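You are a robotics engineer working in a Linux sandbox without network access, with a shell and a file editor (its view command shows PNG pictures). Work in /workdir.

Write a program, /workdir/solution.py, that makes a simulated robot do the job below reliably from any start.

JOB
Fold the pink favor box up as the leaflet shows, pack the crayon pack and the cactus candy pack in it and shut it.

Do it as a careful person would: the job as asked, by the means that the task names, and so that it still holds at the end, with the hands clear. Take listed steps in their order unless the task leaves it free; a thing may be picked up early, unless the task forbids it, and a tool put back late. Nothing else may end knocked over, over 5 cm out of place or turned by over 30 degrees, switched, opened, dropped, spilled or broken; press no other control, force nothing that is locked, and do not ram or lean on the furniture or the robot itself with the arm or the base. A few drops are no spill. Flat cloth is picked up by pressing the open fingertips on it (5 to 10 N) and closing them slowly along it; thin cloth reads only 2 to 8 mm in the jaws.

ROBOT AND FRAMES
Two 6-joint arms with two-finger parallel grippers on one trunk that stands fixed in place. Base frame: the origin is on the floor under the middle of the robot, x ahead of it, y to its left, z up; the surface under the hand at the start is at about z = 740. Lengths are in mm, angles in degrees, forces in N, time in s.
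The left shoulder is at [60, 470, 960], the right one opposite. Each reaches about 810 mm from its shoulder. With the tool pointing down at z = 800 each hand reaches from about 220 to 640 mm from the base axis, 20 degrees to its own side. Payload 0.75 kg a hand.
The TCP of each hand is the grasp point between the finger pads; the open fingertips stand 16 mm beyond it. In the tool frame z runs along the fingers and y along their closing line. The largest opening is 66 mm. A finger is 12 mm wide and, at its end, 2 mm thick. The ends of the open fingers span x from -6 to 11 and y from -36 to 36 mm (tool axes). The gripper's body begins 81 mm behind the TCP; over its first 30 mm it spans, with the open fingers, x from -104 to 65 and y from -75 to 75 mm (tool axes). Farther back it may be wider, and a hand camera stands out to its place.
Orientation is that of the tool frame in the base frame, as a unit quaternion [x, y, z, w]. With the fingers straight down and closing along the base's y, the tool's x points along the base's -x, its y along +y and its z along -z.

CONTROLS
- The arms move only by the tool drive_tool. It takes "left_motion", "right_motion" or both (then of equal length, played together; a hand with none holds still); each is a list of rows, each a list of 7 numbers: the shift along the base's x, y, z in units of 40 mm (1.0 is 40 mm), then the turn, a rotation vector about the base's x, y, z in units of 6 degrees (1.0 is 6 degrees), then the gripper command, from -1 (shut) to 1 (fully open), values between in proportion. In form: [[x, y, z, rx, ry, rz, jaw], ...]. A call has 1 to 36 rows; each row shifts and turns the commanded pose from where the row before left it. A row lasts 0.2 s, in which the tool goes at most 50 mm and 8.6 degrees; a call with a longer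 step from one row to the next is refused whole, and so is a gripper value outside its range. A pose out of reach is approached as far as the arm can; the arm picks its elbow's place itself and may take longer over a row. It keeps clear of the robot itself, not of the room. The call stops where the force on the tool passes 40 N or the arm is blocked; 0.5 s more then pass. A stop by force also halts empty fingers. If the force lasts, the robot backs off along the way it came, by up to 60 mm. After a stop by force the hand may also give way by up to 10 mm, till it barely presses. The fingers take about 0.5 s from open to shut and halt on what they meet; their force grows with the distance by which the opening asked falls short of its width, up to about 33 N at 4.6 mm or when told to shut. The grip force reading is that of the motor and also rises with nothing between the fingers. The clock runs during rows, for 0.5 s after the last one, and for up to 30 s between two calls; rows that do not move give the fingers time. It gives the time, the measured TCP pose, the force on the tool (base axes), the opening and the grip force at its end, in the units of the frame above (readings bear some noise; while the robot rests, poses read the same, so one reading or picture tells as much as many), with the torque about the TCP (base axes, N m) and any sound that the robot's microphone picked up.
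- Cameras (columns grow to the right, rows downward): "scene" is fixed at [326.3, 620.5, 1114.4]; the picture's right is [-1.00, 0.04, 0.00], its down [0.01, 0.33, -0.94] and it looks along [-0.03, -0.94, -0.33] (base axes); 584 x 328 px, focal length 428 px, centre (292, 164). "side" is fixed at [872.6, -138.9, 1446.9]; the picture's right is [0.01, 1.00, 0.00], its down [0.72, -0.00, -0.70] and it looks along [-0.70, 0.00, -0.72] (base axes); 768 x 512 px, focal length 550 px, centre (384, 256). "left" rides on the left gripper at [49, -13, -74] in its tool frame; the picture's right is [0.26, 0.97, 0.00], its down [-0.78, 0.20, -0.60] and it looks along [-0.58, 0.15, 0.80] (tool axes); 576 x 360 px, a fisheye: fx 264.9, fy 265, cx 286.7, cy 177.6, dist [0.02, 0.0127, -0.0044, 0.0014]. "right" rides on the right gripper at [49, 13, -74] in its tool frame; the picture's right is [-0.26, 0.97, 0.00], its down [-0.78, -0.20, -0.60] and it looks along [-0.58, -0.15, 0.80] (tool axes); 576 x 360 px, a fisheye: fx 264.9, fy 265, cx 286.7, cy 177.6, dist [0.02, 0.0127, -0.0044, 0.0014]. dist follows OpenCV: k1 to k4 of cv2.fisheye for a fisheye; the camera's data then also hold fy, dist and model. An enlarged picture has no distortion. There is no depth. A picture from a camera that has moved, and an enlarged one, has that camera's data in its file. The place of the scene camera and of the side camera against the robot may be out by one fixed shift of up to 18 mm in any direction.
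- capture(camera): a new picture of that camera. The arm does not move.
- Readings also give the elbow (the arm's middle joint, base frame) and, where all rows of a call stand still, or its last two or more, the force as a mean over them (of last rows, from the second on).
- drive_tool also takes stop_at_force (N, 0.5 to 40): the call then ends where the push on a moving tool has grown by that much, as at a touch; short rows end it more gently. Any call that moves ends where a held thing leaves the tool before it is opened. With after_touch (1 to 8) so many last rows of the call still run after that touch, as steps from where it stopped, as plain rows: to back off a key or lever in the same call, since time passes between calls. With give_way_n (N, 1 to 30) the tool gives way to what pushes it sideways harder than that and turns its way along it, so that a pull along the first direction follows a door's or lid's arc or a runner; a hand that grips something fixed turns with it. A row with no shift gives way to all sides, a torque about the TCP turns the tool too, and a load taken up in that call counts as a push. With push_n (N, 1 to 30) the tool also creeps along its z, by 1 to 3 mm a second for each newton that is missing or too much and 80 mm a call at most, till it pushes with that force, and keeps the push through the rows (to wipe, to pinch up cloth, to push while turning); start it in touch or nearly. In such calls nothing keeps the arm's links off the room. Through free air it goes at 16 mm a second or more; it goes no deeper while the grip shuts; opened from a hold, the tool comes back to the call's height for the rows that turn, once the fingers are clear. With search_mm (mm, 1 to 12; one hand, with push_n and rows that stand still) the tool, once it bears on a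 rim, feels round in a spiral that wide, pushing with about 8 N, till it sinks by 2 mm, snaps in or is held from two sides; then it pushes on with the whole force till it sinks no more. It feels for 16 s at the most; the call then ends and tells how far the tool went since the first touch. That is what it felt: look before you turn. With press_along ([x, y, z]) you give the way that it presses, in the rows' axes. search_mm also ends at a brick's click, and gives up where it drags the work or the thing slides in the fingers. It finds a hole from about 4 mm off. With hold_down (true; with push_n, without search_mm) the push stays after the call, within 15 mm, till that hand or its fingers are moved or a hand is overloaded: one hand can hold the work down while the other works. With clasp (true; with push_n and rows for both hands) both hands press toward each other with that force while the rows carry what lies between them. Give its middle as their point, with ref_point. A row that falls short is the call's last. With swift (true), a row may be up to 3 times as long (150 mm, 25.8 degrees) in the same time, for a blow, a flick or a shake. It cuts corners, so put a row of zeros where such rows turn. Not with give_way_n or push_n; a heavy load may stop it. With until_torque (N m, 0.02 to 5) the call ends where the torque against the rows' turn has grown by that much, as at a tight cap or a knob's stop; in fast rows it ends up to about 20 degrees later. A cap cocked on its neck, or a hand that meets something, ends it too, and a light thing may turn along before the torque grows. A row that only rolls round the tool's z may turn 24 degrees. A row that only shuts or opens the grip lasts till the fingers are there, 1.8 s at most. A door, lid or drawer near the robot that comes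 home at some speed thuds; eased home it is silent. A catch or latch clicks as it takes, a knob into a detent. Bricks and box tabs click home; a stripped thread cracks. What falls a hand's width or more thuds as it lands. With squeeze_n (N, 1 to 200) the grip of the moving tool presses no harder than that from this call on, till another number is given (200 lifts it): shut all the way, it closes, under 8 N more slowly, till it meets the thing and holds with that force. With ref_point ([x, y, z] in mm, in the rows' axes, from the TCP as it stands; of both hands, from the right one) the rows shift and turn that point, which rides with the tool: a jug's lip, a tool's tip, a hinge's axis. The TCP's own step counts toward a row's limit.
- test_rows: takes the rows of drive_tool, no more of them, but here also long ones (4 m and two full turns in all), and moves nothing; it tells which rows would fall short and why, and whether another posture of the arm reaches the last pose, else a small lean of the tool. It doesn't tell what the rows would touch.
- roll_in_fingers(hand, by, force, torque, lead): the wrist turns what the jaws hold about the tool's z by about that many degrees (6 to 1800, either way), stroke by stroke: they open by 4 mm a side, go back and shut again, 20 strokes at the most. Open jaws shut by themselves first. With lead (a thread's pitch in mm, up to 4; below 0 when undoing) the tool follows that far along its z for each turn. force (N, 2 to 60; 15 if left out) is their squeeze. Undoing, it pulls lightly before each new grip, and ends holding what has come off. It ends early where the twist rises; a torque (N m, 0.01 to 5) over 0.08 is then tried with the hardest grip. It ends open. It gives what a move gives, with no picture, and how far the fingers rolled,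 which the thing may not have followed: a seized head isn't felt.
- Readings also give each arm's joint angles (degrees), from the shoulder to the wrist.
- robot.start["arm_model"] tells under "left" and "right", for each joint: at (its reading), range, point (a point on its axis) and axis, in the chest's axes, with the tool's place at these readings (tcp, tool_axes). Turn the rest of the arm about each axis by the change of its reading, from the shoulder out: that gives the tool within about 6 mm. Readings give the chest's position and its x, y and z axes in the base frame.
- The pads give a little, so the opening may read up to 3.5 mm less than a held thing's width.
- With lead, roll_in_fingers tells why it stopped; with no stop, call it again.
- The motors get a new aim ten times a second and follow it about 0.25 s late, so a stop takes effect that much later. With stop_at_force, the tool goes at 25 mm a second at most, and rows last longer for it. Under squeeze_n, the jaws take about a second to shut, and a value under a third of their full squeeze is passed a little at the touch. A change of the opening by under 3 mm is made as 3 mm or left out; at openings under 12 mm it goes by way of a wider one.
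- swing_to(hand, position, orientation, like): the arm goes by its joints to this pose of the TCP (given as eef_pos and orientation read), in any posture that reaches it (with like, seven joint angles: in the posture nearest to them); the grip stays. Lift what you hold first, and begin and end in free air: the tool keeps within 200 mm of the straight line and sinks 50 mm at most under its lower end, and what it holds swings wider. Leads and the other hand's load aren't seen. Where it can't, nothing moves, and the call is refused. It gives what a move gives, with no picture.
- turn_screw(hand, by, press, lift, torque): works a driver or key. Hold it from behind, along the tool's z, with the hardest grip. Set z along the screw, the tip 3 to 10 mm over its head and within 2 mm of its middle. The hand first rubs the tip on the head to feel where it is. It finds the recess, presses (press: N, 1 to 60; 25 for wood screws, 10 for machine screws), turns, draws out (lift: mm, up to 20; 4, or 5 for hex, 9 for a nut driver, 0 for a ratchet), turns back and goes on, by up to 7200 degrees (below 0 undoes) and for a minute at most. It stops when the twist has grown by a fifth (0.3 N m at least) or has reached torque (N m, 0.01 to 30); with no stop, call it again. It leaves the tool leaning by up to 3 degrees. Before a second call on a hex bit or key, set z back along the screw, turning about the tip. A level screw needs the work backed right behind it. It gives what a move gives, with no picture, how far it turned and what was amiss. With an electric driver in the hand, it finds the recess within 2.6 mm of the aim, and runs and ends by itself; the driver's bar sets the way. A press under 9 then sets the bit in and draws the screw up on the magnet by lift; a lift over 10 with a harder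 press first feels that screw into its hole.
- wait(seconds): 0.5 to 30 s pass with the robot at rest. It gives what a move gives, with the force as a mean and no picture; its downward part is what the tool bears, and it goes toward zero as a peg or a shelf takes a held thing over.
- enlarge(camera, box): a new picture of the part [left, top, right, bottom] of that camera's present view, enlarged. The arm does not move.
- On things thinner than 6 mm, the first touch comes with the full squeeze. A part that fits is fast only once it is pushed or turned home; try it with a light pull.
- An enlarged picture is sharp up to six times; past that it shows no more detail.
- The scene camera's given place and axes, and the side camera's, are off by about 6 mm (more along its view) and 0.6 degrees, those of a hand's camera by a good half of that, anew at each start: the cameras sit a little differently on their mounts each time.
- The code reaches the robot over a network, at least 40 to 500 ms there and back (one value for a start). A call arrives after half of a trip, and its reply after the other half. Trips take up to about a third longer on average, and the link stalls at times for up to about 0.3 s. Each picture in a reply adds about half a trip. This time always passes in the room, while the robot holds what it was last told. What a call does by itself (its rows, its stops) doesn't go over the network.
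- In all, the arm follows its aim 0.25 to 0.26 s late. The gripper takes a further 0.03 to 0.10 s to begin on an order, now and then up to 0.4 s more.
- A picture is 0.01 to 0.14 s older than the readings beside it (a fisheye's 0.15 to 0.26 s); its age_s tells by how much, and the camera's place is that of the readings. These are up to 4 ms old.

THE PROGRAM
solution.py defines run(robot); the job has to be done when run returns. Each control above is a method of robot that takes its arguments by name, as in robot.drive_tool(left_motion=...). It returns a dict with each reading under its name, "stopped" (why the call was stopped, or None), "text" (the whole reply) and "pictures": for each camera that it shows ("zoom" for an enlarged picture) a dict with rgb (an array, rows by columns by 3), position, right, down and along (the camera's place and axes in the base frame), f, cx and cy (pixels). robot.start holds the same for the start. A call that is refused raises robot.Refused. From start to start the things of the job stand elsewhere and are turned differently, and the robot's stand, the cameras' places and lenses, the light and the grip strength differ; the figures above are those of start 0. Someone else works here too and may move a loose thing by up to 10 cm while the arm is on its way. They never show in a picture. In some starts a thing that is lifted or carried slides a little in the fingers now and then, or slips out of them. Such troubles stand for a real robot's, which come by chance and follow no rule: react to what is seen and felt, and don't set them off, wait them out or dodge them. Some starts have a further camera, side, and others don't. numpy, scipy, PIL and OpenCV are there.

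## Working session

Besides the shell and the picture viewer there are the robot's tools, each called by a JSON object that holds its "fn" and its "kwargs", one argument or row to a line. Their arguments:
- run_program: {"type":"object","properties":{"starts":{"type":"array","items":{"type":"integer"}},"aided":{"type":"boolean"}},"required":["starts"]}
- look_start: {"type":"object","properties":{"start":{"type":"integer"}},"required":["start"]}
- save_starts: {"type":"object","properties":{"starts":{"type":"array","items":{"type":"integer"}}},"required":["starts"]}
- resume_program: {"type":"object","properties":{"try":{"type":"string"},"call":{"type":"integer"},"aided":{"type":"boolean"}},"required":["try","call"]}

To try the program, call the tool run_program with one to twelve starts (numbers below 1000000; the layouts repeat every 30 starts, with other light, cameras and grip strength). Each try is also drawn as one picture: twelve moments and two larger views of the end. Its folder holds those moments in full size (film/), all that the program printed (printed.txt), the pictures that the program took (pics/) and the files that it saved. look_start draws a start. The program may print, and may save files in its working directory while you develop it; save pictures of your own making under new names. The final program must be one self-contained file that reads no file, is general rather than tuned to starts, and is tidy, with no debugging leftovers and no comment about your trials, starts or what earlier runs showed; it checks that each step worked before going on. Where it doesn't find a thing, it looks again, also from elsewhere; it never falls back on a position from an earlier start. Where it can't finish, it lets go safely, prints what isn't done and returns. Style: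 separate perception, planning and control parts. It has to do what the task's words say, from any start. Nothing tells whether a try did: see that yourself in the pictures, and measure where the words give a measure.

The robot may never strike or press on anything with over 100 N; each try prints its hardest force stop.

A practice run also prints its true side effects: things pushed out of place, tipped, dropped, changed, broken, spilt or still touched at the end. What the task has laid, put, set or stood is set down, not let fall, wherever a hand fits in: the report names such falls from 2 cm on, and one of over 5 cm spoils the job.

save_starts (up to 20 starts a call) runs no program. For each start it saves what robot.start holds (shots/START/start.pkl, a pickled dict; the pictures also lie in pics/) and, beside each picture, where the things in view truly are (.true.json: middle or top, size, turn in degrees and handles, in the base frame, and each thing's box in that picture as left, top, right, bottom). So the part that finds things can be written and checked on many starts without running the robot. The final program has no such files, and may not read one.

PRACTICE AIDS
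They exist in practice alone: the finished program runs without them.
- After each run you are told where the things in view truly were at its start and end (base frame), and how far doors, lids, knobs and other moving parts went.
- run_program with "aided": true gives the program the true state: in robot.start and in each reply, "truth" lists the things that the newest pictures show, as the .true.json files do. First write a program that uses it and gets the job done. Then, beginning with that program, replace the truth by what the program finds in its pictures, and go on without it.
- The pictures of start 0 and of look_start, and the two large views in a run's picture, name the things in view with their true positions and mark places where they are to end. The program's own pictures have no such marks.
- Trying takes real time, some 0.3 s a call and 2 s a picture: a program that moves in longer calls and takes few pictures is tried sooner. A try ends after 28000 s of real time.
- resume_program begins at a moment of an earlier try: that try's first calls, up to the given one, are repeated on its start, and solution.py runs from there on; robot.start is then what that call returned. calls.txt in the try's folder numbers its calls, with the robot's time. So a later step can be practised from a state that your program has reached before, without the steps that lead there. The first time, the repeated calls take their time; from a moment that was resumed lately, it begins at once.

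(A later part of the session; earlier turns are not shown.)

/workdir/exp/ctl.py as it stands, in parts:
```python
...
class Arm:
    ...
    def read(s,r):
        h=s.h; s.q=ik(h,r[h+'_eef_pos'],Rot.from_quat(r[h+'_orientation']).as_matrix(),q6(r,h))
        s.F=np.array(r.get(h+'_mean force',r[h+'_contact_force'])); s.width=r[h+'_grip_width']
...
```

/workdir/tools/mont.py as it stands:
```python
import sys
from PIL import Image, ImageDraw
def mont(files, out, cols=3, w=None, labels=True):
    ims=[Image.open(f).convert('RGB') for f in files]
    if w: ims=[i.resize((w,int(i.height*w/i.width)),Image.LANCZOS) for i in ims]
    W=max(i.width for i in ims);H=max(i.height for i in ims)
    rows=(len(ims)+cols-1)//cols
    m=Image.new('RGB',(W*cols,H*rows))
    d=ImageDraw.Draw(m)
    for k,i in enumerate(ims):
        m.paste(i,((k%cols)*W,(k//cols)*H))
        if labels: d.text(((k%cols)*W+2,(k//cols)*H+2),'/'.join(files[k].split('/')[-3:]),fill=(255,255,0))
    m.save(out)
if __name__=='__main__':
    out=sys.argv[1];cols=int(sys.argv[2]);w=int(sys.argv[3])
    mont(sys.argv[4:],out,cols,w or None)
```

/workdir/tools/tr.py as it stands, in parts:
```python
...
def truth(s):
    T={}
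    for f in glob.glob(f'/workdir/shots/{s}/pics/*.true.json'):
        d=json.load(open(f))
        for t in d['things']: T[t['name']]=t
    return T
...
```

```bash
cd /workdir; cat exp/com.py exp/vis.py
```

```text
Z=np.array([0,0,1.])
cs=lambda a:np.cos(np.radians(a)); sn=lambda a:np.sin(np.radians(a))
NAMES={'fw':'front','bw':'back','l':'lid','tf':'tuck'}
def rebox(b,cam=None,**ang):
    if cam: b.cap(cam)
    T=b.state(b.tr if cam else None)
    if '' in T: b.bc=np.array(T['']['centre'][:2]+[740.]);b.bR=Rz(T['']['yaw']+90)
    else: log('no box in truth')
    for n,t in T.items():
        k=''.join(w[0] for w in n.split())
        if 'now' in t: b.__dict__.setdefault('ang',{})[NAMES.get(k,k)]=t['now']
def B(b,h,p=None,a=None,w=None,v=None,fin=0,n=None):
    """Key in the box frame, mirrored for the hand: p=(u, outward, z); fin: offset of the tool's middle from p along the jaw line."""
    s=SIDE[h]; st=b.__dict__.setdefault('mem',{}).setdefault(h,{})
    if a is not None: st['a']=a
    R=b.bR@att(s,*st['a'])
    return K(None if p is None else b.P(p[0],s*p[1],p[2])+R[:,1]*s*fin,R,w,v,n)
def mv(b,tag,fine=0,L=None,R=None,both=None,st=False,ang={},**kw):
    ks={h:[B(b,h,*k) if isinstance(k,tuple) else dict(B(b,h,*k),j=1) if isinstance(k,list) else k for k in x] for h,x in (('left',L or both),('right',R or both)) if x}
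    r=b.go(tag,fine,kw,ang,**ks)
    if st: b.state()
    return r
OTHER={'left':'right','right':'left'}
def one(b,h,tag,keys,fine=0,**kw): return mv(b,tag,fine,**{h[0].upper():keys},**kw)
def press(b,hs,force,tag='',z=741.5):
    ks={}
    for h in hs:
        a=b.arm[h];p,R=a.aim();p[2]=z+abs(R[2,1])*a.w/2+abs(R[2,0])*5;ks[h]=[K(p,v=50),K(f=-force*Z)]
    b.go(tag,**ks);ks={}
    for h in hs:
        a=b.arm[h];p=a.aim()[0];e=a.now()[0][2]-p[2]
        if abs(e)>3: ks[h]=[K(p+e*Z,v=50)]
    if ks: b.go(tag,**ks)
def pry(b,h,edge,inward,r,a,fin,hold,ha,ths=(25,55),over=22):
    g=OTHER[h];e=np.array(edge)-6*np.array(inward);V=b.bR@[inward[0],SIDE[h]*inward[1],0];A,G=b.arm[h],b.arm[g]
    b.go('over',1,**{h:[dict(B(b,h,(*e,50),a,66,None,fin),j=1),B(b,h,(*e,10),fin=fin)],g:[dict(B(b,g,(*hold,50),ha,66),j=1),B(b,g,(*hold,12))]})
    press(b,[h],10,'touch'); press(b,[g],20,'hold')
    p=A.aim()[0];p[2]=A.now()[0][2]
    b.go('in',**{g:[K(G.aim()[0]-V*over,v=30)],h:[K(n=3),K(p+6*V,n=1,f=np.zeros(3))]}); b.state(); a0=0
    for th in ths:
        b.go('lift',**{h:[K(p+6*V+r*(V*(1-cs(t))+Z*sn(t)),v=25) for t in np.arange(a0,th+1,5)]}); b.state(); a0=th
    b.go('',**{h:[K(A.aim()[0]-35*V+5*Z,v=60),K(A.aim()[0]-45*V+30*Z)],g:[K(n=1),OFF,K(G.now()[0]+30*Z)]}); rebox(b)
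def straddle(b,h,th,r,out,du,dz=.52,v=50,w=66,u0=56.5,roll=None):
    s=SIDE[h];d=np.array([du,s*np.sqrt(1-du*du-dz*dz),dz]);roll=roll or min(th,105);n=np.array([-sn(roll),0,cs(roll)]);j=n-d*(n@d);j/=np.linalg.norm(j);y=-s*j
    return K(b.P(u0+r*cs(th),s*out,1.4+r*sn(th))+b.bR@(j*w/2-1.4*n),b.bR@np.c_[np.cross(y,-d),y,-d],w,v)

def up(b,h,d=30): return K(b.arm[h].aim()[0]+d*Z)
OFF=K(f=np.zeros(3))
def barc(th,r,v): return (56.5+r*cs(th)+4*sn(th),v,1.4+r*sn(th)-4*cs(th))

def drag(b,c,yaw,at,n=3):
    at=dict(zip(SIDE,at));A=lambda h:att(SIDE[h],6,np.clip((290-b.P(*at[h],0)[0])/4,0,20),0)
    b.go('',-1,**{h:[dict(K(b.P(*at[h],65),A(h),0),j=1),K(b.P(*at[h],15))] for h in SIDE})
    press(b,SIDE,13,'dp'); z={h:b.arm[h].aim()[0][2]-740 for h in SIDE};c0=b.bc;y0=rotv(b.bR)[2];ks={h:[] for h in SIDE}
    for f in np.arange(1,7)/6:
        b.bc=c0+(np.array([*c,740.])-c0)*f;b.bR=Rz(y0+(yaw-y0)*f)
        for h in SIDE: ks[h].append(K(b.P(*at[h],z[h]),A(h),n=max(abs(yaw-y0)/30,np.linalg.norm(c0[:2]-c)/60,.5)))
    b.go('drag',-1,**{h:ks[h]+[OFF,K(b.P(*at[h],40),n=2)] for h in SIDE}); rebox(b)
    if abs(rotv(b.bR)[2]-yaw)>8 and n: drag(b,c,yaw,at.values(),n-1)
def farc(th,r,v): return (-56.5-r*cs(th)-4*sn(th),v,1.4+r*sn(th)-4*cs(th))
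def FK(b,h,p,a,w,toward,v=50,n=None):
    """Key that puts one finger's inner tip at p (mirrored); toward: direction of the other finger."""
    s=SIDE[h];R=b.bR@att(s,*a);t=b.bR@[toward[0],s*toward[1],toward[2]]
    b.__dict__.setdefault('mem',{}).setdefault(h,{})['a']=a
    return K(b.P(p[0],s*p[1],p[2])+R[:,1]*np.sign(R[:,1]@t)*w/2,R,w,v,n)
def on(name,a,c,gap=0,**ang):
    p,M=frames(ang)[name]; return p+M@[a,c,-1.4-gap]
def hold(b,h,u,v,a=(35,0,90),w=44,f=22,z=75,via=[]):
    one(b,h,'hold',via+[((u,v+z*.3,z),a,w),((u,v,10),)],-1); press(b,[h],f,'hold')
def front_ear(b,h,fw):
    a=(8,0,-90,-12);W=lambda r,v,n:tuple(on('front',r,-v,-1.4-n,front=fw));e=h[0]+'fe'
    one(b,h,'fe0',[[W(80,128,-20),a,0]],-1)
    one(b,h,'fe1',[(W(18,120,-20),a,0,80),(W(22,116,12),a,56,50)],st=1,ang={e:50})
    one(b,h,'fe2',[(W(22,85,10),a,52,60),(W(22,54,6),a,42,60)],st=1,ang={e:140})
    one(b,h,'fe3',[(W(22,54,8),a,6,50),K(n=1)],st=1,ang={e:165})
    one(b,h,'fe4',[(W(22,56,22),a,40,50),(W(35,106,22),a,45,70),(W(90,125,20),a,45)],ang={e:90}); rebox(b)
def back_ear(b,h,bw):
    a=(50,0,0,-20);e=h[0]+'be';T=(0,-1,0);P=lambda t,r=36,g=0,v=50:FK(b,h,on('lbe',r,-28,g,back=bw,lbe=t),a,66,T,v)
    b.go('be0',1,**{h:[dict(P(0,75,-55,150),j=1),P(0,66,7,80)]})
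    b.go('be1',ang={e:60},**{h:[P(0,38,7),P(30),P(60)]}); b.state()
    b.go('be3',ang={e:165},**{h:[P(90),P(120),P(150),P(175),P(175,36,-5)]}); b.state()
    b.go('be4',ang={e:90},**{h:[P(150,v=80),P(120,v=80),P(80,v=80),P(70,80,v=120)]}); rebox(b)
def creases(b):
    S=lambda *a,**k:straddle(b,'right',*a,**k)
    mv(b,'ready',2,L=[[(-40,20,60),(10,0,135),66],((-69,-30,40),(0,0,180)),((-69,-30,12),)],R=[[(172,140,40),(56,0,0),66,None,-33],((172,132,5),None,None,60,-33)]);press(b,['left'],22,'hold');rebox(b)
    mv(b,'under',R=[((172,90,5),None,None,40,-33),((170,62,10),None,None,40,-33)],st=1)
    b.go('crease',right=[S(t,222,60,du,u0=-56.5,v=90) for t,du in ((10,.1),(25,.2),(40,.3),(55,.35))]); b.state()
    b.go('lower',right=[S(t,222,60,du,u0=-56.5,v=110) for t,du in ((40,.3),(25,.2),(10,.15))])
    mv(b,'rehold',-1,L=[OFF,up(b,'left',45),((-32,10,55),(20,0,110),40),((-32,10,15),(25,0,90))]); rebox(b,front=22); press(b,['left'],20,'hold')
    b.go('arc',right=[S(*k,v=70) for k in ((45,95,58,.35),(70,75,55,.4),(85,55,50,.4),(103,47,50,.4))],ang=dict(back=95)); b.state()
    b.go('rel',right=[S(70,55,62,.35,.4,v=80),S(38,65,64,.35,.42,v=80)],ang=dict(back=40))
    mv(b,'out',L=[OFF,up(b,'left',50),((-20,120,60),)],R=[S(38,70,160,.35,.42,v=100),((0,170,80),(25,0,40))]); rebox(b)
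def front_hook(b):
    U=(1,0,0);a=(0,-10,-90);v0=26
    b.go('over',-1,left=[dict(FK(b,'left',(-100,60,60),a,66,U,150),j=1),FK(b,'left',(-117,v0,40),a,66,U,150)],right=[B(b,'right',(28,70,60),(37,0,90),36),B(b,'right',(28,44,12))])
    press(b,['right'],20,'hold'); rebox(b)
    b.go('down',1,left=[FK(b,'left',(-115,v0,6),a,66,U,100)])
    edge=lambda t:on('front',54.2,-v0,front=t)+[3.9+10,0,-12]
    b.go('lift',left=[FK(b,'left',edge(t),a,66,U,30) for t in (19,25,30,40,50)],ang=dict(front=50)); rebox(b)
    b.go('hook',left=[FK(b,'left',on('front',r,-v0,front=t),(min(25,(t-50)*.6),-10,-90),w,U) for t,r,w in ((73,43,60),(88,43,50),(105,44,40),(125,45,35),(145,45,30),(170,45,30))],ang=dict(front=146)); b.state()
    b.go('back',left=[FK(b,'left',on('front',44,-v0,front=t),(25,-10,-90),45,U,v) for t,v in ((150,70),(120,70),(95,40),(70,30))]+[FK(b,'left',(-75,v0+30,80),(25,-10,-90),45,U,100)],ang=dict(front=82)); rebox(b)
def grip_back(b):
    S=lambda *a,**k:straddle(b,'right',*a,**k)
    b.go('in',-1,right=[dict(S(60,90,170,.4,.5,v=150),j=1),S(24,68,160,.4,.45,v=120),S(24,68,70,.4,.45,v=80)]); rebox(b)
    b.go('raise',right=[S(60,52,70,.45,.42),S(98,36,70,.45,.42)],ang=dict(back=88)); b.state()
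    k=S(95,36,58,0,.42,w=6,roll=100);k['w']=0
    b.go('grip',right=[S(98,36,66,.3,.42,w=40),S(98,36,58,0,.42,w=30),k,K(n=2)],ang=dict(back=88,rbe=170)); b.state()
def roll_in(b,h):
    T=(0,1,0);c=h[0];G=lambda t,x,y:{c+'ow':t,c+'wt':x,c+'iw':y}
    Q=lambda v,z,lean,w=66,sp=40:FK(b,h,(0,v,z),(lean,0,180,-10),w,T,sp)
    P=lambda t,x,lean,a,g=0,sp=40:Q(*on('liw',a,0,g,low=t,lwt=x)[1:],lean,66,sp)
    b.go('r0',1,**{h:[dict(P(42,2,8,45,40,150),j=1),P(42,2,8,40,20,80)]})
    b.go('r1',ang=G(90,95,10),**{h:[P(60,5,14,30,12),P(80,8,17,15,4),P(90,35,17,14),P(90,70,12,15,0,30),Q(65,50,3,66,30)]}); b.state()
    b.go('r2',ang=G(90,95,55),**{h:[Q(62,36,-2,33),Q(62,9,-3,33)]}); b.state()
    b.go('p3',ang=G(90,90,90),**{h:[Q(85,10,-3,0),K(n=2)]}); b.state()
    if b.last.get('stopped'): b.go('p3',**{h:[Q(85,10,-3,0),K(n=2)]}); b.state()
    b.go('slide',kw=dict(squeeze_n=6),**{h:[K(n=2),Q(85,4,-3,0),K(f=-14*Z,n=3)]}); b.state()
    b.go('open',kw=dict(squeeze_n=200),**{h:[OFF,Q(65,8,-3,40),Q(65,75,-3,40,100)]}); b.state()
def seat(b,h):
    one(b,h,'top',[((-10,82,75),(0,0,90,-8),0),((-10,82,66),)],1)
    press(b,[h],22,'press',z=798); b.state()
    one(b,h,'off',[OFF,((-10,82,80),)],st=1)
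def scoop(b,h,lift,lower):
    a=(50,0,0);T=(0,-1,0);c=h[0]+'ow';P=lambda t,r=95,v=60,u=-5:FK(b,h,(u,88.3+r*cs(t),max(6,1.4+r*sn(t))),a,66,T,v)
    b.go('s0',1,**{h:[dict(P(25,160,150),j=1),P(0,150,80)],OTHER[h]:lift}); b.state()
    b.go('s1',**{h:[P(0,92,60)]}); b.state()
    b.go('s1',**{OTHER[h]:lower}); b.state()
    ks=[P(t) for t in (15,30,50,70,85,98)]
    b.go('s3',ang={c:90},**{h:ks}); b.state()
    b.go('s4',ang={c:44},**{h:[P(80,v=90),P(55,v=90),P(45,150,120)]}); rebox(b)
import cv2, numpy as np
from scipy.optimize import least_squares
from scipy.ndimage import map_coordinates
from scipy.spatial.transform import Rotation as Rot
HALF=[(-100.3,0),(-101.7,5.3),(-105.5,9.1),(-110.7,10.5),(-110.7,85.3),(-108.4,85.3),(-106.8,112),(-92.6,137),(-63,137),(-59,133.2),(-57.6,133.2),(-57.6,143.3),(-53.6,143.3),(-50.7,202.5),(-41,202.5),(-38.5,205.5),(-20.8,205.5),(-17.8,202.5),
      (17.8,202.5),(20.8,205.5),(38.5,205.5),(41,202.5),(50.7,202.5),(53.6,143.3),(57.6,143.3),(57.6,133.2),(59,133.2),(63,137),(92.6,137),(106.8,112),(108.4,85.3),(112,85.3),(112,78),(113,78),(114.6,84.7),(118.2,91.8),(125.3,100.2),(133.5,107.4),(144.8,114.8),(158.3,122.6),(196.7,122.6),(213.3,78),(221,78),(221,72.2),(247,72.2),(254.2,71),(261.8,65.8),(266.4,58.7),(267.9,51)]
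OUTLINE=np.array(HALF+[(u,-v) for u,v in HALF[:0:-1]])
def _sdf():
    S=4;m=np.zeros((700*S,700*S),np.uint8)
    cv2.fillPoly(m,[np.round(((OUTLINE+[270,350])*S)*16).astype(np.int32)],1,shift=4)
    return (cv2.distanceTransform(1-m,cv2.DIST_L2,5)-cv2.distanceTransform(m,cv2.DIST_L2,5))/S+.1
SDF=_sdf()
def sdf(uv): return map_coordinates(SDF,[(uv[:,1]+350)*4,(uv[:,0]+270)*4],order=1,mode='nearest')
def rays(c,px):
    x=(px[:,0]+.5-c['cx'])/c['f'];y=(px[:,1]+.5-c['cy'])/c.get('fy',c['f'])
    if c.get('model')=='fisheye':
        rd=np.hypot(x,y)+1e-9;t=rd.copy();k=c['dist']
        for _ in range(6): t=rd/(1+k[0]*t**2+k[1]*t**4+k[2]*t**6+k[3]*t**8)
        return np.c_[x/rd*np.sin(t),y/rd*np.sin(t),np.cos(t)]
    d=np.c_[x,y,np.ones_like(x)];return d/np.linalg.norm(d,axis=1)[:,None]
def pix(c,d):
    if c.get('model')=='fisheye':
        r=np.hypot(d[:,0],d[:,1])+1e-9;t=np.arctan2(r,d[:,2]);k=c['dist'];s=t*(1+k[0]*t**2+k[1]*t**4+k[2]*t**6+k[3]*t**8)/r
    else: s=1/d[:,2]
    return np.c_[c['cx']+c['f']*d[:,0]*s-.5,c['cy']+c.get('fy',c['f'])*d[:,1]*s-.5]
def camR(c):
    U,_,V=np.linalg.svd(np.array([c['right'],c['down'],c['along']]).T);return U@V
def classes(rgb):
    f=cv2.GaussianBlur(rgb.astype('f4'),(0,0),.7)+4
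    rg=np.log(f[...,0]/f[...,1]);bg=np.log(f[...,2]/f[...,1])
    pink=(rg>.1)&(bg>-.08)&(f[...,0]>75)
    teal=(rg<-.25)&(bg>-.2)&(f[...,1]>50)
    return f,pink,teal
def edge_points(rgb):
    f,pink,teal=classes(rgb);k=np.ones((7,7),'u1')
    near=cv2.dilate(cv2.erode(pink.astype('u1'),np.ones((2,2),'u1')),k)&cv2.dilate(cv2.erode(teal.astype('u1'),np.ones((2,2),'u1')),k)
    r=f[...,0];gx=cv2.Sobel(r,-1,1,0)/8;gy=cv2.Sobel(r,-1,0,1)/8;g=np.hypot(gx,gy)
    y,x=np.nonzero(near&(g>8));n=np.c_[gx[y,x],gy[y,x]]/g[y,x][:,None]
    a=map_coordinates(g,[y-n[:,1],x-n[:,0]],order=1);b=map_coordinates(g,[y+n[:,1],x+n[:,0]],order=1);m=g[y,x]
    ok=(m>=a)&(m>b)
    return (np.c_[x,y]+n*((a-b)/(2*(a+b-2*m)-1e-9))[:,None])[ok]
```

```bash
cd /workdir; for e in e22 e26 e27 e28 e29 e30 e31 e32 e33; do echo "## $e"; cat exp/$e.py; done; cat tools/geo.py tools/dry.py tools/mk.py tools/last.sh tools/tr.py
```

```text
## e22
def run(robot):
    b=Bot(robot); b.load(BLOB); rebox(b); H=(20,0,-90)
    drag(b,(316,-15),0,((0,115),(0,-115)))
    pry(b,'right',(178,122.6),(0,-1),46,(10,0,0),-33,(178,60),(35,0,90)); rebox(b,rlw=16); b.save('wing')
    if b.ang['rlw']<8: return
    creases(b)
    drag(b,(378,0),0,((0,115),(0,-115))); rebox(b,front=16); b.save('far')
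    front_hook(b); b.save('front')
    mv(b,'swap',L=[((-60,128,90),)],R=[OFF,((25,75,70),),((0,150,90),(25,0,90)),[(20,60,100),H,44]])
    hold(b,'right',20,15,H,z=90); rebox(b)
    front_ear(b,'left',76); back_ear(b,'left',b.ang['back'])
    mv(b,'swap',R=[OFF,((20,45,90),),((0,150,100),)],L=[[(20,70,100),H,44]])
    hold(b,'left',20,15,H,z=90); rebox(b)
    front_ear(b,'right',74)
    mv(b,'swap',L=[OFF,((20,20,25),)]); hold(b,'left',-25,10,H,24,z=25); rebox(b)
    back_ear(b,'right',b.ang['back']); b.save('ears')
    grip_back(b)
    mv(b,'free',-1,L=[OFF,((-25,40,90),),((-25,170,100),)]); rebox(b)
    b.save('held'); g=b.arm['right'].aim()[0]
    a=(50,0,0);T=(0,-1,0);P=lambda t,r=95,v=60,u=30:FK(b,'left',(u,88.3+r*cs(t),max(5,1.4+r*sn(t))),a,66,T,v)
    b.go('s0',1,left=[dict(P(25,140,150),j=1),P(0,130,80)],right=[K(g+22*Z,v=40)]); rebox(b)
    b.zoom('side',b.P(0,100,20),150)
    b.go('s1',left=[P(0,92,40)]); b.state()
    b.go('s1',right=[K(g,v=40),K(f=-15*Z)]); b.state()
    b.go('s1',left=[P(15),P(30,u=20)],ang=dict(low=25)); rebox(b)
    a=(45,0,0,-20)
    b.go('s2',left=[P(50,u=15),P(70,u=15)],ang=dict(low=62)); b.state()
    a=(45,0,0,-45)
    b.go('s3',left=[P(90,u=15),P(100,u=15)],ang=dict(low=95)); b.state()
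    b.go('s4',left=[P(80,v=90,u=15),P(55,v=90,u=15),P(45,150,120,u=15)],ang=dict(low=48)); rebox(b)
    b.save('side')
    roll_in(b,'left')
## e26
def lock_side(b,h):
    c=h[0];G=lambda t,x,y,**k:{c+'ow':t,c+'wt':x,c+'iw':y,**k}
    def Q(uf,v,z,lean,pitch,sp=45):
        a=(lean,0,72,pitch);du=66*abs(att(1,*a)[0,1]); return FK(b,h,(uf+du,v-4,z-3),a,66,(-1,0,0),sp)
    def P(t,x,a,g,uf,lean,pitch=-24,sp=45):
        p=on('liw',a,0,g,low=t,lwt=x); return Q(uf,p[1]+2,p[2],lean,pitch,sp)
    b.go('r0',1,**{h:[dict(Q(-88,200,70,10,0,150),j=1),P(42,2,45,14,-88,10,0,80)]})
    b.go('r1',-1,ang=G(90,50,8),**{h:[P(60,4,30,12,-88,12,-8),P(78,6,14,3,-88,10,-20),P(90,10,14,0,-88,8),P(90,30,14,0,-88,6),P(90,58,15,0,-88,3)]}); b.state()
    b.go('r2',ang=G(90,55,10,front=90),**{h:[P(90,62,15,0,-58,2)]}); b.state(); b.zoom('scene',b.P(-10,85*SIDE[h],40),90); b.state(b.tr); b.save('up')
    b.go('r3',ang=G(90,95,12),**{h:[P(90,100,15,0,-58,-3,-20,sp=30),Q(-58,66,47,-5,-16,30)]}); b.state()
    b.zoom('scene',b.P(-10,85*SIDE[h],40),90); b.state(b.tr); b.save('flat')
    b.go('r4',ang=G(90,90,60),**{h:[Q(-60,62,32,-12,-8,30)]}); b.state()
    b.go('r5',ang=G(90,90,80),**{h:[Q(-62,66,18,-18,-5,30)]}); b.state()
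    for v in (74,80,86):
        b.go('r6',ang=G(90,90,90),**{h:[Q(-63,v,16,-19,-4,30)]}); b.state()
    b.zoom('scene',b.P(-10,85*SIDE[h],40),90); b.state(b.tr); b.save('pushed')
    b.go('r7',**{h:[Q(-66,55,16,-19,-4,30)]}); b.state()
def run(robot):
    b=Bot(robot); b.load(BLOB); rebox(b,back=92,front=76,rlw=13,low=44,lbe=90,rfe=90,lfe=90,rbe=172)
    lock_side(b,'left'); b.zoom('scene',b.P(-10,85,40),90); b.state(b.tr); b.save('left')
## e27
def run(robot):
    b=Bot(robot); b.load(BLOB); rebox(b,back=92,front=90,rlw=13,low=90,lwt=50,lbe=90,rfe=90,lfe=90,rbe=172); h='left'
    def Q(uf,v,z,lean,pitch,sp=30):
        a=(lean,0,72,pitch);du=66*abs(att(1,*a)[0,1]); return FK(b,h,(uf+du,v-4,z-3),a,66,(-1,0,0),sp)
    p,R=b.arm['right'].aim()
    for d in (6,10):
        b.go('roll',right=[K(p+[d*.25,0,0],Ry(d)@R,n=2)]); b.state()
    b.go('r3',left=[Q(-60,72,57,-3,-20),Q(-61,69,49,-5,-16)]); b.state()
    b.save('flat')
    b.go('r4',left=[Q(-62,64,32,-12,-8)]); b.state()
    b.go('r5',left=[Q(-61,66,18,-18,-5)]); b.state()
    for v in (74,82,90):
        b.go('r6',left=[Q(-60,v,16,-23,-4)]); b.state()
    b.zoom('scene',b.P(-10,85*SIDE[h],40),90); b.state(b.tr); b.save('pushed')
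    b.go('r7',left=[Q(-66,55,16,-19,-4)]); b.state()
    b.zoom('scene',b.P(-10,85,40),90); b.state(b.tr); b.save('left')
## e28
def run(robot):
    b=Bot(robot); b.load(BLOB); rebox(b,back=87,front=86,rlw=13,low=90,lwt=91,liw=8,lbe=90,rfe=90,lfe=90,rbe=172); h='left'
    def Q(u,v,z,lean,turn,pitch,w=66,sp=30):
        return FK(b,h,(u,v,z-3),(lean,0,turn,pitch),w,(-1,1,0),sp)
    b.go('r4',left=[Q(-2,60,42,-5,72,-10),Q(-12,60,42,-3,80,-6)],ang=dict(liw=25,lwt=99)); b.state()
    b.go('t1',left=[Q(-12,60,42,-3,105,-6),Q(-12,61,42,-3,130,-8)]); b.state()
    b.go('t2',left=[Q(-12,62,42,-3,155,-10),Q(-8,62,42,-3,180,-10)]); b.state(); b.save('turned')
    b.go('p1',left=[Q(-4,62,36,-3,180,-10,33),Q(0,62,20,-3,180,-10,33)],ang=dict(liw=55)); b.state()
    b.go('p2',left=[Q(0,72,18,-3,180,-10,18)],ang=dict(liw=85,lwt=80)); b.state()
    b.go('p3',left=[Q(0,84,18,-3,180,-10,0),K(n=2)],ang=dict(liw=90,lwt=90)); b.state()
    b.zoom('scene',b.P(-10,85*SIDE[h],40),90); b.state(b.tr); b.save('pinched')
    b.go('open',left=[Q(0,65,20,-3,180,-10,40)]); b.state()
    b.zoom('scene',b.P(-10,85,40),90); b.state(b.tr); b.save('left')
## e29
def run(robot):
    b=Bot(robot); b.load(BLOB); rebox(b,back=87,front=86,rlw=13,low=90,lwt=98,liw=12,lbe=90,rfe=90,lfe=90,rbe=172); h='left'
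    def Q(u,v,z,lean,turn,pitch,w=66,sp=30):
        return FK(b,h,(u,v,z-3),(lean,0,turn,pitch),w,(-1,1,0),sp)
    b.go('p1',left=[Q(-4,62,36,-5,180,-10,33),Q(0,62,8,-7,180,-10,33)],ang=dict(liw=55)); b.state()
    b.go('p2',left=[Q(0,72,9,-7,180,-10,18)],ang=dict(liw=85,lwt=80)); b.state()
    b.go('p3',left=[Q(0,84,11,-7,180,-10,0),K(n=2)],ang=dict(liw=90,lwt=90)); b.state()
    b.zoom('scene',b.P(-10,85*SIDE[h],25),70); b.state(b.tr); b.save('pinched')
    b.go('p4',left=[Q(0,84,11,7,180,-10,0),K(n=2)],ang=dict(liw=90,lwt=90)); b.state()
    b.go('open',left=[Q(0,60,20,0,180,-10,45)]); b.state()
    b.zoom('scene',b.P(-10,85,25),70); b.state(b.tr); b.save('left')
## e30
def run(robot):
    b=Bot(robot); b.load(BLOB); rebox(b,back=87,front=86,rlw=13,low=90,lwt=70,liw=110,lbe=90,rfe=90,lfe=90,rbe=172); h='left'
    def Q(u,v,z,lean,turn,pitch,w=66,sp=30):
        return FK(b,h,(u,v,z-3),(lean,0,turn,pitch),w,(-1,1,0),sp)
    b.go('light',kw=dict(squeeze_n=6),left=[K(n=2)]); b.state()
    b.go('slide',left=[Q(0,84,5,-7,180,-10,0)]); b.state()
    b.go('slide',left=[K(f=-18*Z,n=4)]); b.state()
    b.zoom('scene',b.P(-10,85*SIDE[h],25),70); b.state(b.tr); b.save('slid')
    b.go('open',kw=dict(squeeze_n=200),left=[OFF,Q(0,84,10,-7,180,-10,0),Q(0,60,14,-3,180,-10,45)]); b.state()
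    b.zoom('scene',b.P(-10,85,25),70); b.state(b.tr); b.save('left')
## e31
def run(robot):
    b=Bot(robot); b.load(BLOB); rebox(b,back=87,front=86,rlw=13,low=90,lwt=80,liw=100,lbe=90,rfe=90,lfe=90,rbe=172); h='left'
    a=(0,0,90,-8)
    one(b,h,'top',[((0,82,75),None,45),((-10,80,75),a,0),((-10,80,66),)],1)
    press(b,[h],12,'press',z=798); b.state(); log(b.last.get('text','')[-300:])
    b.go('press',left=[K(f=-24*Z)]); b.state()
    one(b,h,'off',[OFF,((-10,80,80),)],st=1)
    S=lambda *a,**k:straddle(b,'right',*a,**k)
    b.go('rel',right=[OFF,S(90,36,58,0,.42,w=8,roll=90)]); k=S(90,36,58,0,.42,w=8,roll=90);k['w']=40
    b.go('rel',right=[k,K(n=1)]); b.state()
    b.go('out',right=[K(k['p']+b.bR@[0,-20,25],v=60),K(k['p']+b.bR@[0,-90,45],v=80)],ang=dict(rbe=92)); rebox(b)
    b.zoom('scene',b.P(0,0,50),150); b.state(b.tr); b.save('free')
## e32
def run(robot):
    b=Bot(robot); b.load(BLOB); rebox(b,back=87,front=87,rlw=10,low=90,lwt=90,liw=90,lbe=90,rfe=90,lfe=90,rbe=100)
    a=b.arm['right'];a.cp=a.cp+b.bR@[8,9,27]
    mv(b,'over',1,L=[((-10,85,85),(0,0,180,-10),40)],R=[[(20,200,90),(40,0,0),66]])
    one(b,'left','grip',[((-10,85,40),None,40,60),K(w=0),K(n=2)],st=1)
    W=lambda l,z=0:B(b,'left',(-10,88+40*sn(l)-3*cs(l),40*cs(l)+3*sn(l)+z),(l,0,180,-10),0,40)
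    scoop(b,'right',[W(13,3)],[B(b,'left',(-10,85,40),(-6,0,180,-10),0,40),K(f=-15*Z)]); b.save('side')
    one(b,'left','lean',[((-10,85,40),(7,0,180,-10))]); rebox(b)
    roll_in(b,'right')
    one(b,'left','rel',[OFF,K(w=40),((-10,85,90),),((-30,190,100),(10,0,130))]); rebox(b)
    seat(b,'right'); b.save('sides')
    b.zoom('scene',b.P(0,0,50),150); b.state(b.tr)
## e33
def run(robot):
    b=Bot(robot); b.load(BLOB); rebox(b,back=87,front=87,rlw=10,low=90,lwt=90,liw=90,lbe=90,rfe=90,lfe=90,rbe=100,row=42)
    one(b,'left','lean',[((-10,85,40),(-1,0,180,-10))]); rebox(b)
    roll_in(b,'right')
    one(b,'left','rel',[OFF,K(w=40),((-10,85,90),),((-30,190,100),(10,0,130))]); rebox(b)
    seat(b,'right'); b.save('sides')
    b.zoom('scene',b.P(0,0,50),150); b.state(b.tr)
import cv2
from scipy.spatial import cKDTree
exec(open('/workdir/exp/kin.py').read()); exec(open('/workdir/exp/box.py').read())
np.set_printoptions(precision=0,suppress=True,linewidth=200)
def loft(secs,d=5):
    P=[]
    for a,b in zip(secs,secs[1:]):
        for t in np.linspace(0,1,int(abs(a[0]-b[0])/d)+2):
            z,x0,x1,y0,y1=np.array(a)*(1-t)+np.array(b)*t
            xs=np.linspace(x0,x1,int(abs(x1-x0)/d)+2);ys=np.linspace(y0,y1,int(abs(y1-y0)/d)+2)
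            P+=[(x,y,z) for i,x in enumerate(xs) for j,y in enumerate(ys) if t in(0,1) or i in(0,len(xs)-1) or j in(0,len(ys)-1)]
    return np.array(P)
FING=loft([(0,-2,8,0,2),(-58,-24,24,8,25),(-68,-27,27,10,26),(-73,-19,19,10,26),(-87,-19,19,8,26)],4)
BODY={'rail':loft([(-87,-22,19,-75,75),(-105,-22,19,-75,75),(-110,-35,29,-75,75),(-115,-35,29,-75,75)],6),
 'd405':loft([(-106,-104,-100,-26,26),(-130,-117,-62,-26,26),(-150,-78,-40,-26,26)],6),
 'wrist':loft([(-100,-40,-20,-15,15),(-116,-40,18,-36,36),(-165,-40,12,-38,38),(-245,-37,15,-38,38)],8)}
EYE=loft([(-88,50,56,-11,11),(-100,30,64,-11,11),(-110,48,54,-11,11)])
def hand(s,p,R,w):
    f=np.vstack([(FING+[0,w/2,0])*[1,k,1] for k in(1,-1)])
    return {n:q@R.T+p for n,q in dict(BODY,eye=EYE+[0,-13*s,0],fing=f[f[:,2]<-14],tip=f[f[:,2]>=-14]).items()}
def pdist(n,fr,P):
    q=(P-fr[0])@fr[1];O=np.array(PANELS[n][3],float);A=O;B=np.roll(O,-1,0);d=B-A
    r=q[:,None,:2]-A;t=np.clip((r*d).sum(2)/((d*d).sum(1)+1e-9),0,1);e=np.linalg.norm(r-t[...,None]*d,axis=2).min(1)
    ins=(((A[:,1]>q[:,1:2])!=(B[:,1]>q[:,1:2]))&(r[...,0]<d[:,0]*r[...,1]/(d[:,1]+1e-12))).sum(1)%2==1
    return np.hypot(np.where(ins,0,e),q[:,2]).min()-1.4
def check(ang,L=None,R=None,x0=345,lim=14,show=True,y0=0):
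    F=frames(ang);H={};out=[];js=''
    for h,k in(('left',L),('right',R)):
        if k is None: continue
        s=SIDE[h];p=np.array(k[0],float);H[h]=hand(s,p,k[1],k[2])
        t=p+[x0,y0,740]-16*k[1][:,2];q=ik(h,t,k[1],np.array([58,30,90,0,60,0]));rr=np.linalg.norm(t-HAND*k[1][:,2]-[60,470*s,960])
        js+=f' {h[0]}:reach{rr:.0f} q{q[3:]}'; out.append((596-rr,h[0]+'.reach'))
        for n,P in H[h].items():
            if n=='tip': continue
            if n!='fing': out.append((P[:,2].min(),f'{h[0]}.{n}/table'))
            out.append((np.maximum(P[:,0]+x0-150,P[:,2]-93).min(),f'{h[0]}.{n}/plate'))
            for m in F:
                if F[m][0][2]>2 or abs(F[m][1][2,2])<.999: out.append((pdist(m,F[m],P)+(8 if n=='fing' else 0),f'{h[0]}.{n}/{m}'))
    if len(H)==2:
        for n,P in H['left'].items():
            T=cKDTree(P)
            for m,Q in H['right'].items(): out.append((T.query(Q,distance_upper_bound=60)[0].min()-3,f'l.{n}/r.{m}'))
    out.sort()
    if show: print(' '.join(f'{n}={d-(8 if ".fing/" in n and n.count(".")==1 and "plate" not in n else 0):.0f}' for d,n in out[:6] if d<lim),'|',js)
    return out
import sys,os,base64
os.chdir('/workdir/tmp')
exec(open('/workdir/tools/geo.py').read())
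exec(open('/workdir/solution.py').read())
LO=np.array([-175,-104,2,-175,-105,-175]);HI=np.array([175,70,178,175,126,175])
ANG={}
def clear(b,ang):
    F=frames(ang,b.bc,b.bR);H={};out={}
    for h,a in b.arm.items():
        p,R=a.aim();p=p.copy();p[2]=max(p[2],740);s=SIDE[h];H[h]=hand(s,p,R,a.w)
        out[h[0]+'.reach']=600-np.linalg.norm(p-(16+HAND)*R[:,2]-[60,470*s,960])
        m=np.minimum(a.qd-LO,HI-a.qd);out[f'{h[0]}.J{m.argmin()+1}']=m.min()+3;out[h[0]+'.sing']=abs(a.qd[4])-8
        for n,P in H[h].items():
            if n=='tip': continue
            if n!='fing': out[f'{h[0]}.{n}/table']=P[:,2].min()-740
            out[f'{h[0]}.{n}/plate']=np.hypot(np.maximum(P[:,0]-150,0),np.maximum(P[:,2]-833,0)).min()-32
            for m in F:
                if F[m][0][2]>742 or abs(F[m][1][2,2])<.999: out[f'{h[0]}.{n}/{m}']=pdist(m,F[m],P[::2])+(7 if n=='fing' else 0)
    for n,P in H['left'].items():
        T=cKDTree(P)
        for m,Q in H['right'].items(): out[f'l.{n}|r.{m}']=T.query(Q[::2],distance_upper_bound=40)[0].min()-6
    return out
def go(s,tag='',fine=0,kw={},ang={},**keys):
    P={h:s.arm[h].expand(k) for h,k in keys.items()}; n=max(map(len,P.values()));W={};A0=dict(ANG);ANG.update(ang)
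    for i in range(n):
        for h in P:
            a=s.arm[h];q=a.qd
            if i<len(P[h]): a.row(P[h][i]); a.q=a.qd
            if np.abs(q-a.qd).max()>25: W[h[0]+'.jump']=-np.abs(q-a.qd).max()
        if i%2==0 and i<n-2 or i==n-1:
            f=min(1,(i+.5)/max(n-2.6,.5))
            for k,d in clear(s,{k:A0.get(k,0)*(1-f)+v*f for k,v in ANG.items()}).items(): W[k]=min(W.get(k,99),d)
    bad=' '.join(f'{k}={d-(7 if "fing/" in k and "plate" not in k else 0):.0f}' for k,d in sorted(W.items(),key=lambda x:x[1])[:5] if d<8 and not(tag=='drag' and k.split('/')[-1] in PANELS))
    if bad or '-v' in sys.argv: print(tag,*[h[0]+':'+f3(s.arm[h].qd) for h in P],bad)
    return {'stopped':None}
Bot.go=go
Bot.cap=Bot.zoom=Bot.state=Bot.save=lambda *a,**k:None
def rebox(b,cam=None,**ang): ANG.update(ang); b.ang=dict(ANG)
class Rb: start={}
run(Rb)
import sys,base64
src=''.join(open(f'/workdir/exp/{n}.py').read()+'\n' for n in ('kin','vis','box','ctl',*sys.argv[1].split(',')))
blob=base64.b64encode(open(sys.argv[2],'rb').read()) if len(sys.argv)>2 else None
open('/workdir/solution.py','w').write(src+f'\nBLOB={blob!r}\n')
compile(src,'s','exec')
cd /workdir; date +%T; d=$(ls -d runs/*|tail -1); cat $d/log.txt; tail -5 $d/printed.txt
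f=$(ls $d/pics/*.png 2>/dev/null| tail -${1:-6}); [ -n "$f" ] && python3 tools/mont.py tmp/m.png ${2:-3} ${3:-500} $f
import json,pickle,glob
def truth(s):
    T={}
    for f in glob.glob(f'/workdir/shots/{s}/pics/*.true.json'):
        d=json.load(open(f))
        for t in d['things']: T[t['name']]=t
    return T
def start(s): return pickle.load(open(f'/workdir/shots/{s}/start.pkl','rb'))
```

```bash
cd /workdir; ls runs/050_start19 runs/050_start19/pics runs/050_start19/film; cat runs/050_start19/log.txt; tail -15 runs/050_start19/calls.txt | cut -c1-150; ls runs | tail -5
```

```text
runs/050_start19:
calls.txt
data.pkl
film
film.png
log.txt
pics
printed.txt
sides.pkl
solution.py

runs/050_start19/film:
00_306s.png
01_306s.png
02_323s.png
03_323s.png
04_323s.png
05_343s.png
06_343s.png
07_362s.png
08_362s.png
09_362s.png
10_365s.png
11_365s.png

runs/050_start19/pics:
204_zoom.json
204_zoom.png
     390,10,741,-3,0 bw=87 fw=88 lbe=90 lfe=90 liw=90 llw=-1 low=90 lwt=90 riw=4 rlw=10 row=40 rwt=8
#142 lean l -12,86,41 e -2,1,1 F 9,-10,5 w 8.7
     388,12,742,-3,0 bw=87 fw=88 lbe=90 lfe=90 liw=90 llw=-1 low=90 lwt=90 riw=4 rlw=10 row=40 rwt=8
#144 r0 (3.1) r -2,-210,52 e -3,1,1 F 8,7,-4 w 65.2
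#145 r1 r 2,-100,53 e 1,-2,4 F -6,-10,4 w 65.0
     388,13,741,-2,0 fw=88 lbe=90 lfe=90 liw=90 llw=-1 low=90 lwt=90 rbe=103 rfe=95 riw=11 rlw=10 row=91 rwt=87
#146 r2 r 1,-77,14 e 1,1,4 F -5,-7,4 w 33.1
     388,13,741,-2,0 bw=90 fw=88 lbe=90 lfe=90 liw=90 llw=-1 low=90 lwt=90 rbe=90 rfe=89 riw=59 row=89 rwt=98
#147 p3 r -0,-83,13 e -0,2,3 F 5,12,-5 w 8.4
     386,13,742,-2,0 bw=90 lbe=90 lfe=90 liw=90 llw=-1 low=90 lwt=90 rbe=90 rfe=90 riw=110 rlw=9 row=90 rwt=70
  !! slide {'heard': 'click, click'}
#148 slide r -4,-85,3 e -4,-0,-2 F 3,8,9 w 9.6
     384,11,741,-2,0 bw=90 fw=88 lbe=90 lfe=90 liw=90 llw=-1 low=90 lwt=90 rbe=90 rfe=90 riw=100 row=90 rwt=80
#149 open r 0,-88,73 e 0,-3,-3 F -1,-2,-5 w 39.4
     385,12,741,-2,0 fw=89 lbe=90 lfe=90 liw=90 llw=-1 low=90 lwt=90 rbe=90 rfe=90 riw=100 rlw=8 row=90 rwt=80
#150 rel l -28,188,104 e 2,-2,4 F 10,-7,-2 w 39.7
     385,13,741,-2,0 bw=89 fw=89 lfe=90 llw=-1 low=90 lwt=89 l=-2 rbe=90 rfe=90 riw=100 rlw=8 row=90 rwt=80
#152 top (3.4) r -9,-86,57 e 1,-4,-9 F -1,-2,3 w 0.0
#153 press r -9,-84,55 e 1,-2,-3 F 4,4,29 w 0.0
     386,13,742,-2,0 bw=89 fw=89 lfe=90 llw=-1 low=90 lwt=89 l=-2 rbe=90 rfe=90 riw=93 rlw=8 row=90 rwt=86
#154 off r -10,-87,70 e -0,-5,-10 F -1,-2,-6 w 0.0
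     385,11,741,-2,0 bw=89 fw=89 lfe=90 llw=-1 low=90 lwt=89 l=-1 rbe=90 rfe=90 riw=93 rlw=8 row=90 rwt=86
SAVED sides call 154
     385,11,741,-2,0 bw=89 fw=89 lfe=90 llw=-1 low=90 lwt=89 l=-1 rbe=90 rfe=90 riw=93 rlw=8 row=90 rwt=86
141 329.0 s drive_tool
142 330.4 s drive_tool
143 337.3 s drive_tool
144 338.5 s drive_tool
145 343.2 s drive_tool
146 345.6 s drive_tool
147 347.7 s drive_tool
148 350.1 s drive_tool
149 352.6 s drive_tool
150 356.4 s drive_tool
151 360.4 s drive_tool
152 361.6 s drive_tool
153 363.3 s drive_tool
154 364.9 s drive_tool
155 365.0 s enlarge
046_start19
047_start19
048_start19
049_start19
050_start19
```

View /workdir/runs/050_start19/film.png

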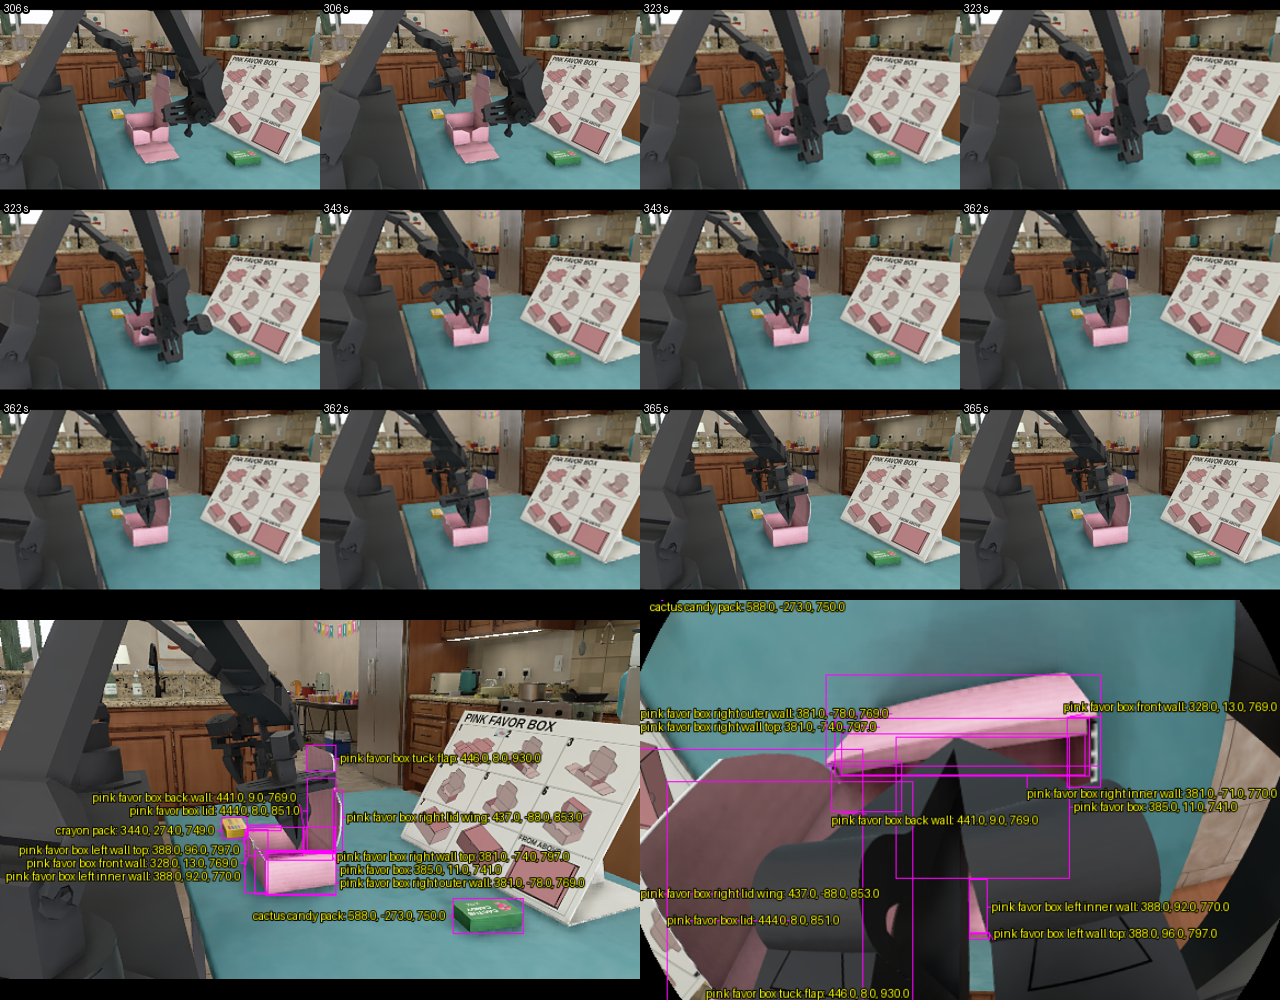

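```bash
cd /workdir; ls tmp pics | head -80; python3 -c "
exec(open('tools/tr.py').read())
import json
for n,t in truth(19).items(): print(json.dumps(t)[:420])
"
```

```text
pics:

tmp:
a.py
cal.pkl
cal.py
cal2.py
d1.py
fr.py
log.txt
m.png
m2.png
rect.png
rect.py
stiff.py
{"name": "pink favor box", "centre": [346.0, -62.0, 741.0], "size": [176.0, 113.0, 3.0], "yaw": -110.0, "tilt": 0, "foot_top_z": [740.0, 743.0], "box": [9, -131, 222, 86]}
{"name": "crayon pack", "centre": [344.0, 274.0, 749.0], "size": [92.0, 46.0, 18.0], "yaw": 87.0, "tilt": 0, "foot_top_z": [740.0, 758.0], "box": [346, 10, 441, 87]}
{"name": "pink favor box inside", "top": [349.0, -63.0, 743.0], "size": [132.0, 86.0], "yaw": -110.0}
{"name": "cactus candy pack", "centre": [588.0, -273.0, 750.0], "size": [80.0, 50.0, 20.0], "yaw": 172.0, "tilt": 0, "foot_top_z": [740.0, 760.0], "box": [-15, 94, 22, 138]}
{"name": "pink favor box left inner wall", "centre": [408.0, 104.0, 741.0], "handles": [[414.0, 122.0, 741.0]], "moves": "turns", "axis": [0.94, -0.35, 0.0], "pivot": [398.0, 79.0, 741.0], "now": 0.0, "shut_open": [90.0, 0.0], "box": [187, -3, 280, 100]}
{"name": "pink favor box left wall top", "centre": [397.0, 76.0, 741.0], "moves": "turns", "axis": [0.94, -0.35, 0.0], "pivot": [396.0, 72.0, 741.0], "now": 0.0, "shut_open": [90.0, 0.0], "box": [184, -6, 242, 76]}
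{"name": "pink favor box left outer wall", "centre": [386.0, 47.0, 741.0], "moves": "turns", "axis": [0.94, -0.35, 0.0], "pivot": [377.0, 21.0, 741.0], "now": -0.0, "shut_open": [90.0, 0.0], "box": [140, -41, 244, 81]}
{"name": "pink favor box left front ear", "centre": [307.0, 70.0, 741.0], "handles": [[317.0, 87.0, 741.0]], "moves": "turns", "axis": [0.94, -0.35, 0.0], "pivot": [296.0, 47.0, 741.0], "now": -0.0, "shut_open": [90.0, 0.0], "box": [190, -81, 259, -11]}
{"name": "pink favor box left back ear", "centre": [462.0, 12.0, 741.0], "handles": [[465.0, 32.0, 741.0]], "moves": "turns", "axis": [0.94, -0.35, 0.0], "pivot": [455.0, -12.0, 741.0], "now": 0.0, "shut_open": [90.0, 0.0], "box": [124, 47, 179, 101]}
{"name": "pink favor box right outer wall", "centre": [305.0, -170.0, 741.0], "moves": "turns", "axis": [-0.94, 0.35, 0.0], "pivot": [315.0, -145.0, 741.0], "now": -0.0, "shut_open": [90.0, 0.0], "box": [2, -91, 81, 11]}
{"name": "pink favor box right wall top", "centre": [294.0, -199.0, 741.0], "moves": "turns", "axis": [-0.94, 0.35, 0.0], "pivot": [296.0, -196.0, 741.0], "now": 0.0, "shut_open": [90.0, 0.0]}
{"name": "pink favor box right back ear", "centre": [385.0, -194.0, 741.0], "handles": [[374.0, -211.0, 741.0]], "moves": "turns", "axis": [-0.94, 0.35, 0.0], "pivot": [395.0, -171.0, 741.0], "now": 0.0, "shut_open": [90.0, 0.0], "box": [-4, -38, 57, 46]}
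{"name": "pink favor box right inner wall", "centre": [284.0, -228.0, 741.0], "handles": [[277.0, -246.0, 741.0]], "moves": "turns", "axis": [-0.94, 0.35, 0.0], "pivot": [293.0, -202.0, 741.0], "now": 0.0, "shut_open": [90.0, 0.0]}
{"name": "pink favor box right front ear", "centre": [230.0, -136.0, 741.0], "handles": [[227.0, -155.0, 741.0]], "moves": "turns", "axis": [-0.94, 0.35, 0.0], "pivot": [237.0, -112.0, 741.0], "now": -0.0, "shut_open": [90.0, 0.0]}
{"name": "pink favor box back wall", "centre": [425.0, -91.0, 741.0], "moves": "turns", "axis": [-0.35, -0.94, 0.0], "pivot": [399.0, -82.0, 741.0], "now": -0.0, "shut_open": [90.0, 0.0], "box": [13, -51, 167, 110]}
{"name": "pink favor box front wall", "centre": [267.0, -32.0, 741.0], "moves": "turns", "axis": [0.35, 0.94, 0.0], "pivot": [293.0, -42.0, 741.0], "now": 0.0, "shut_open": [90.0, 0.0], "box": [38, -133, 239, 10]}
```

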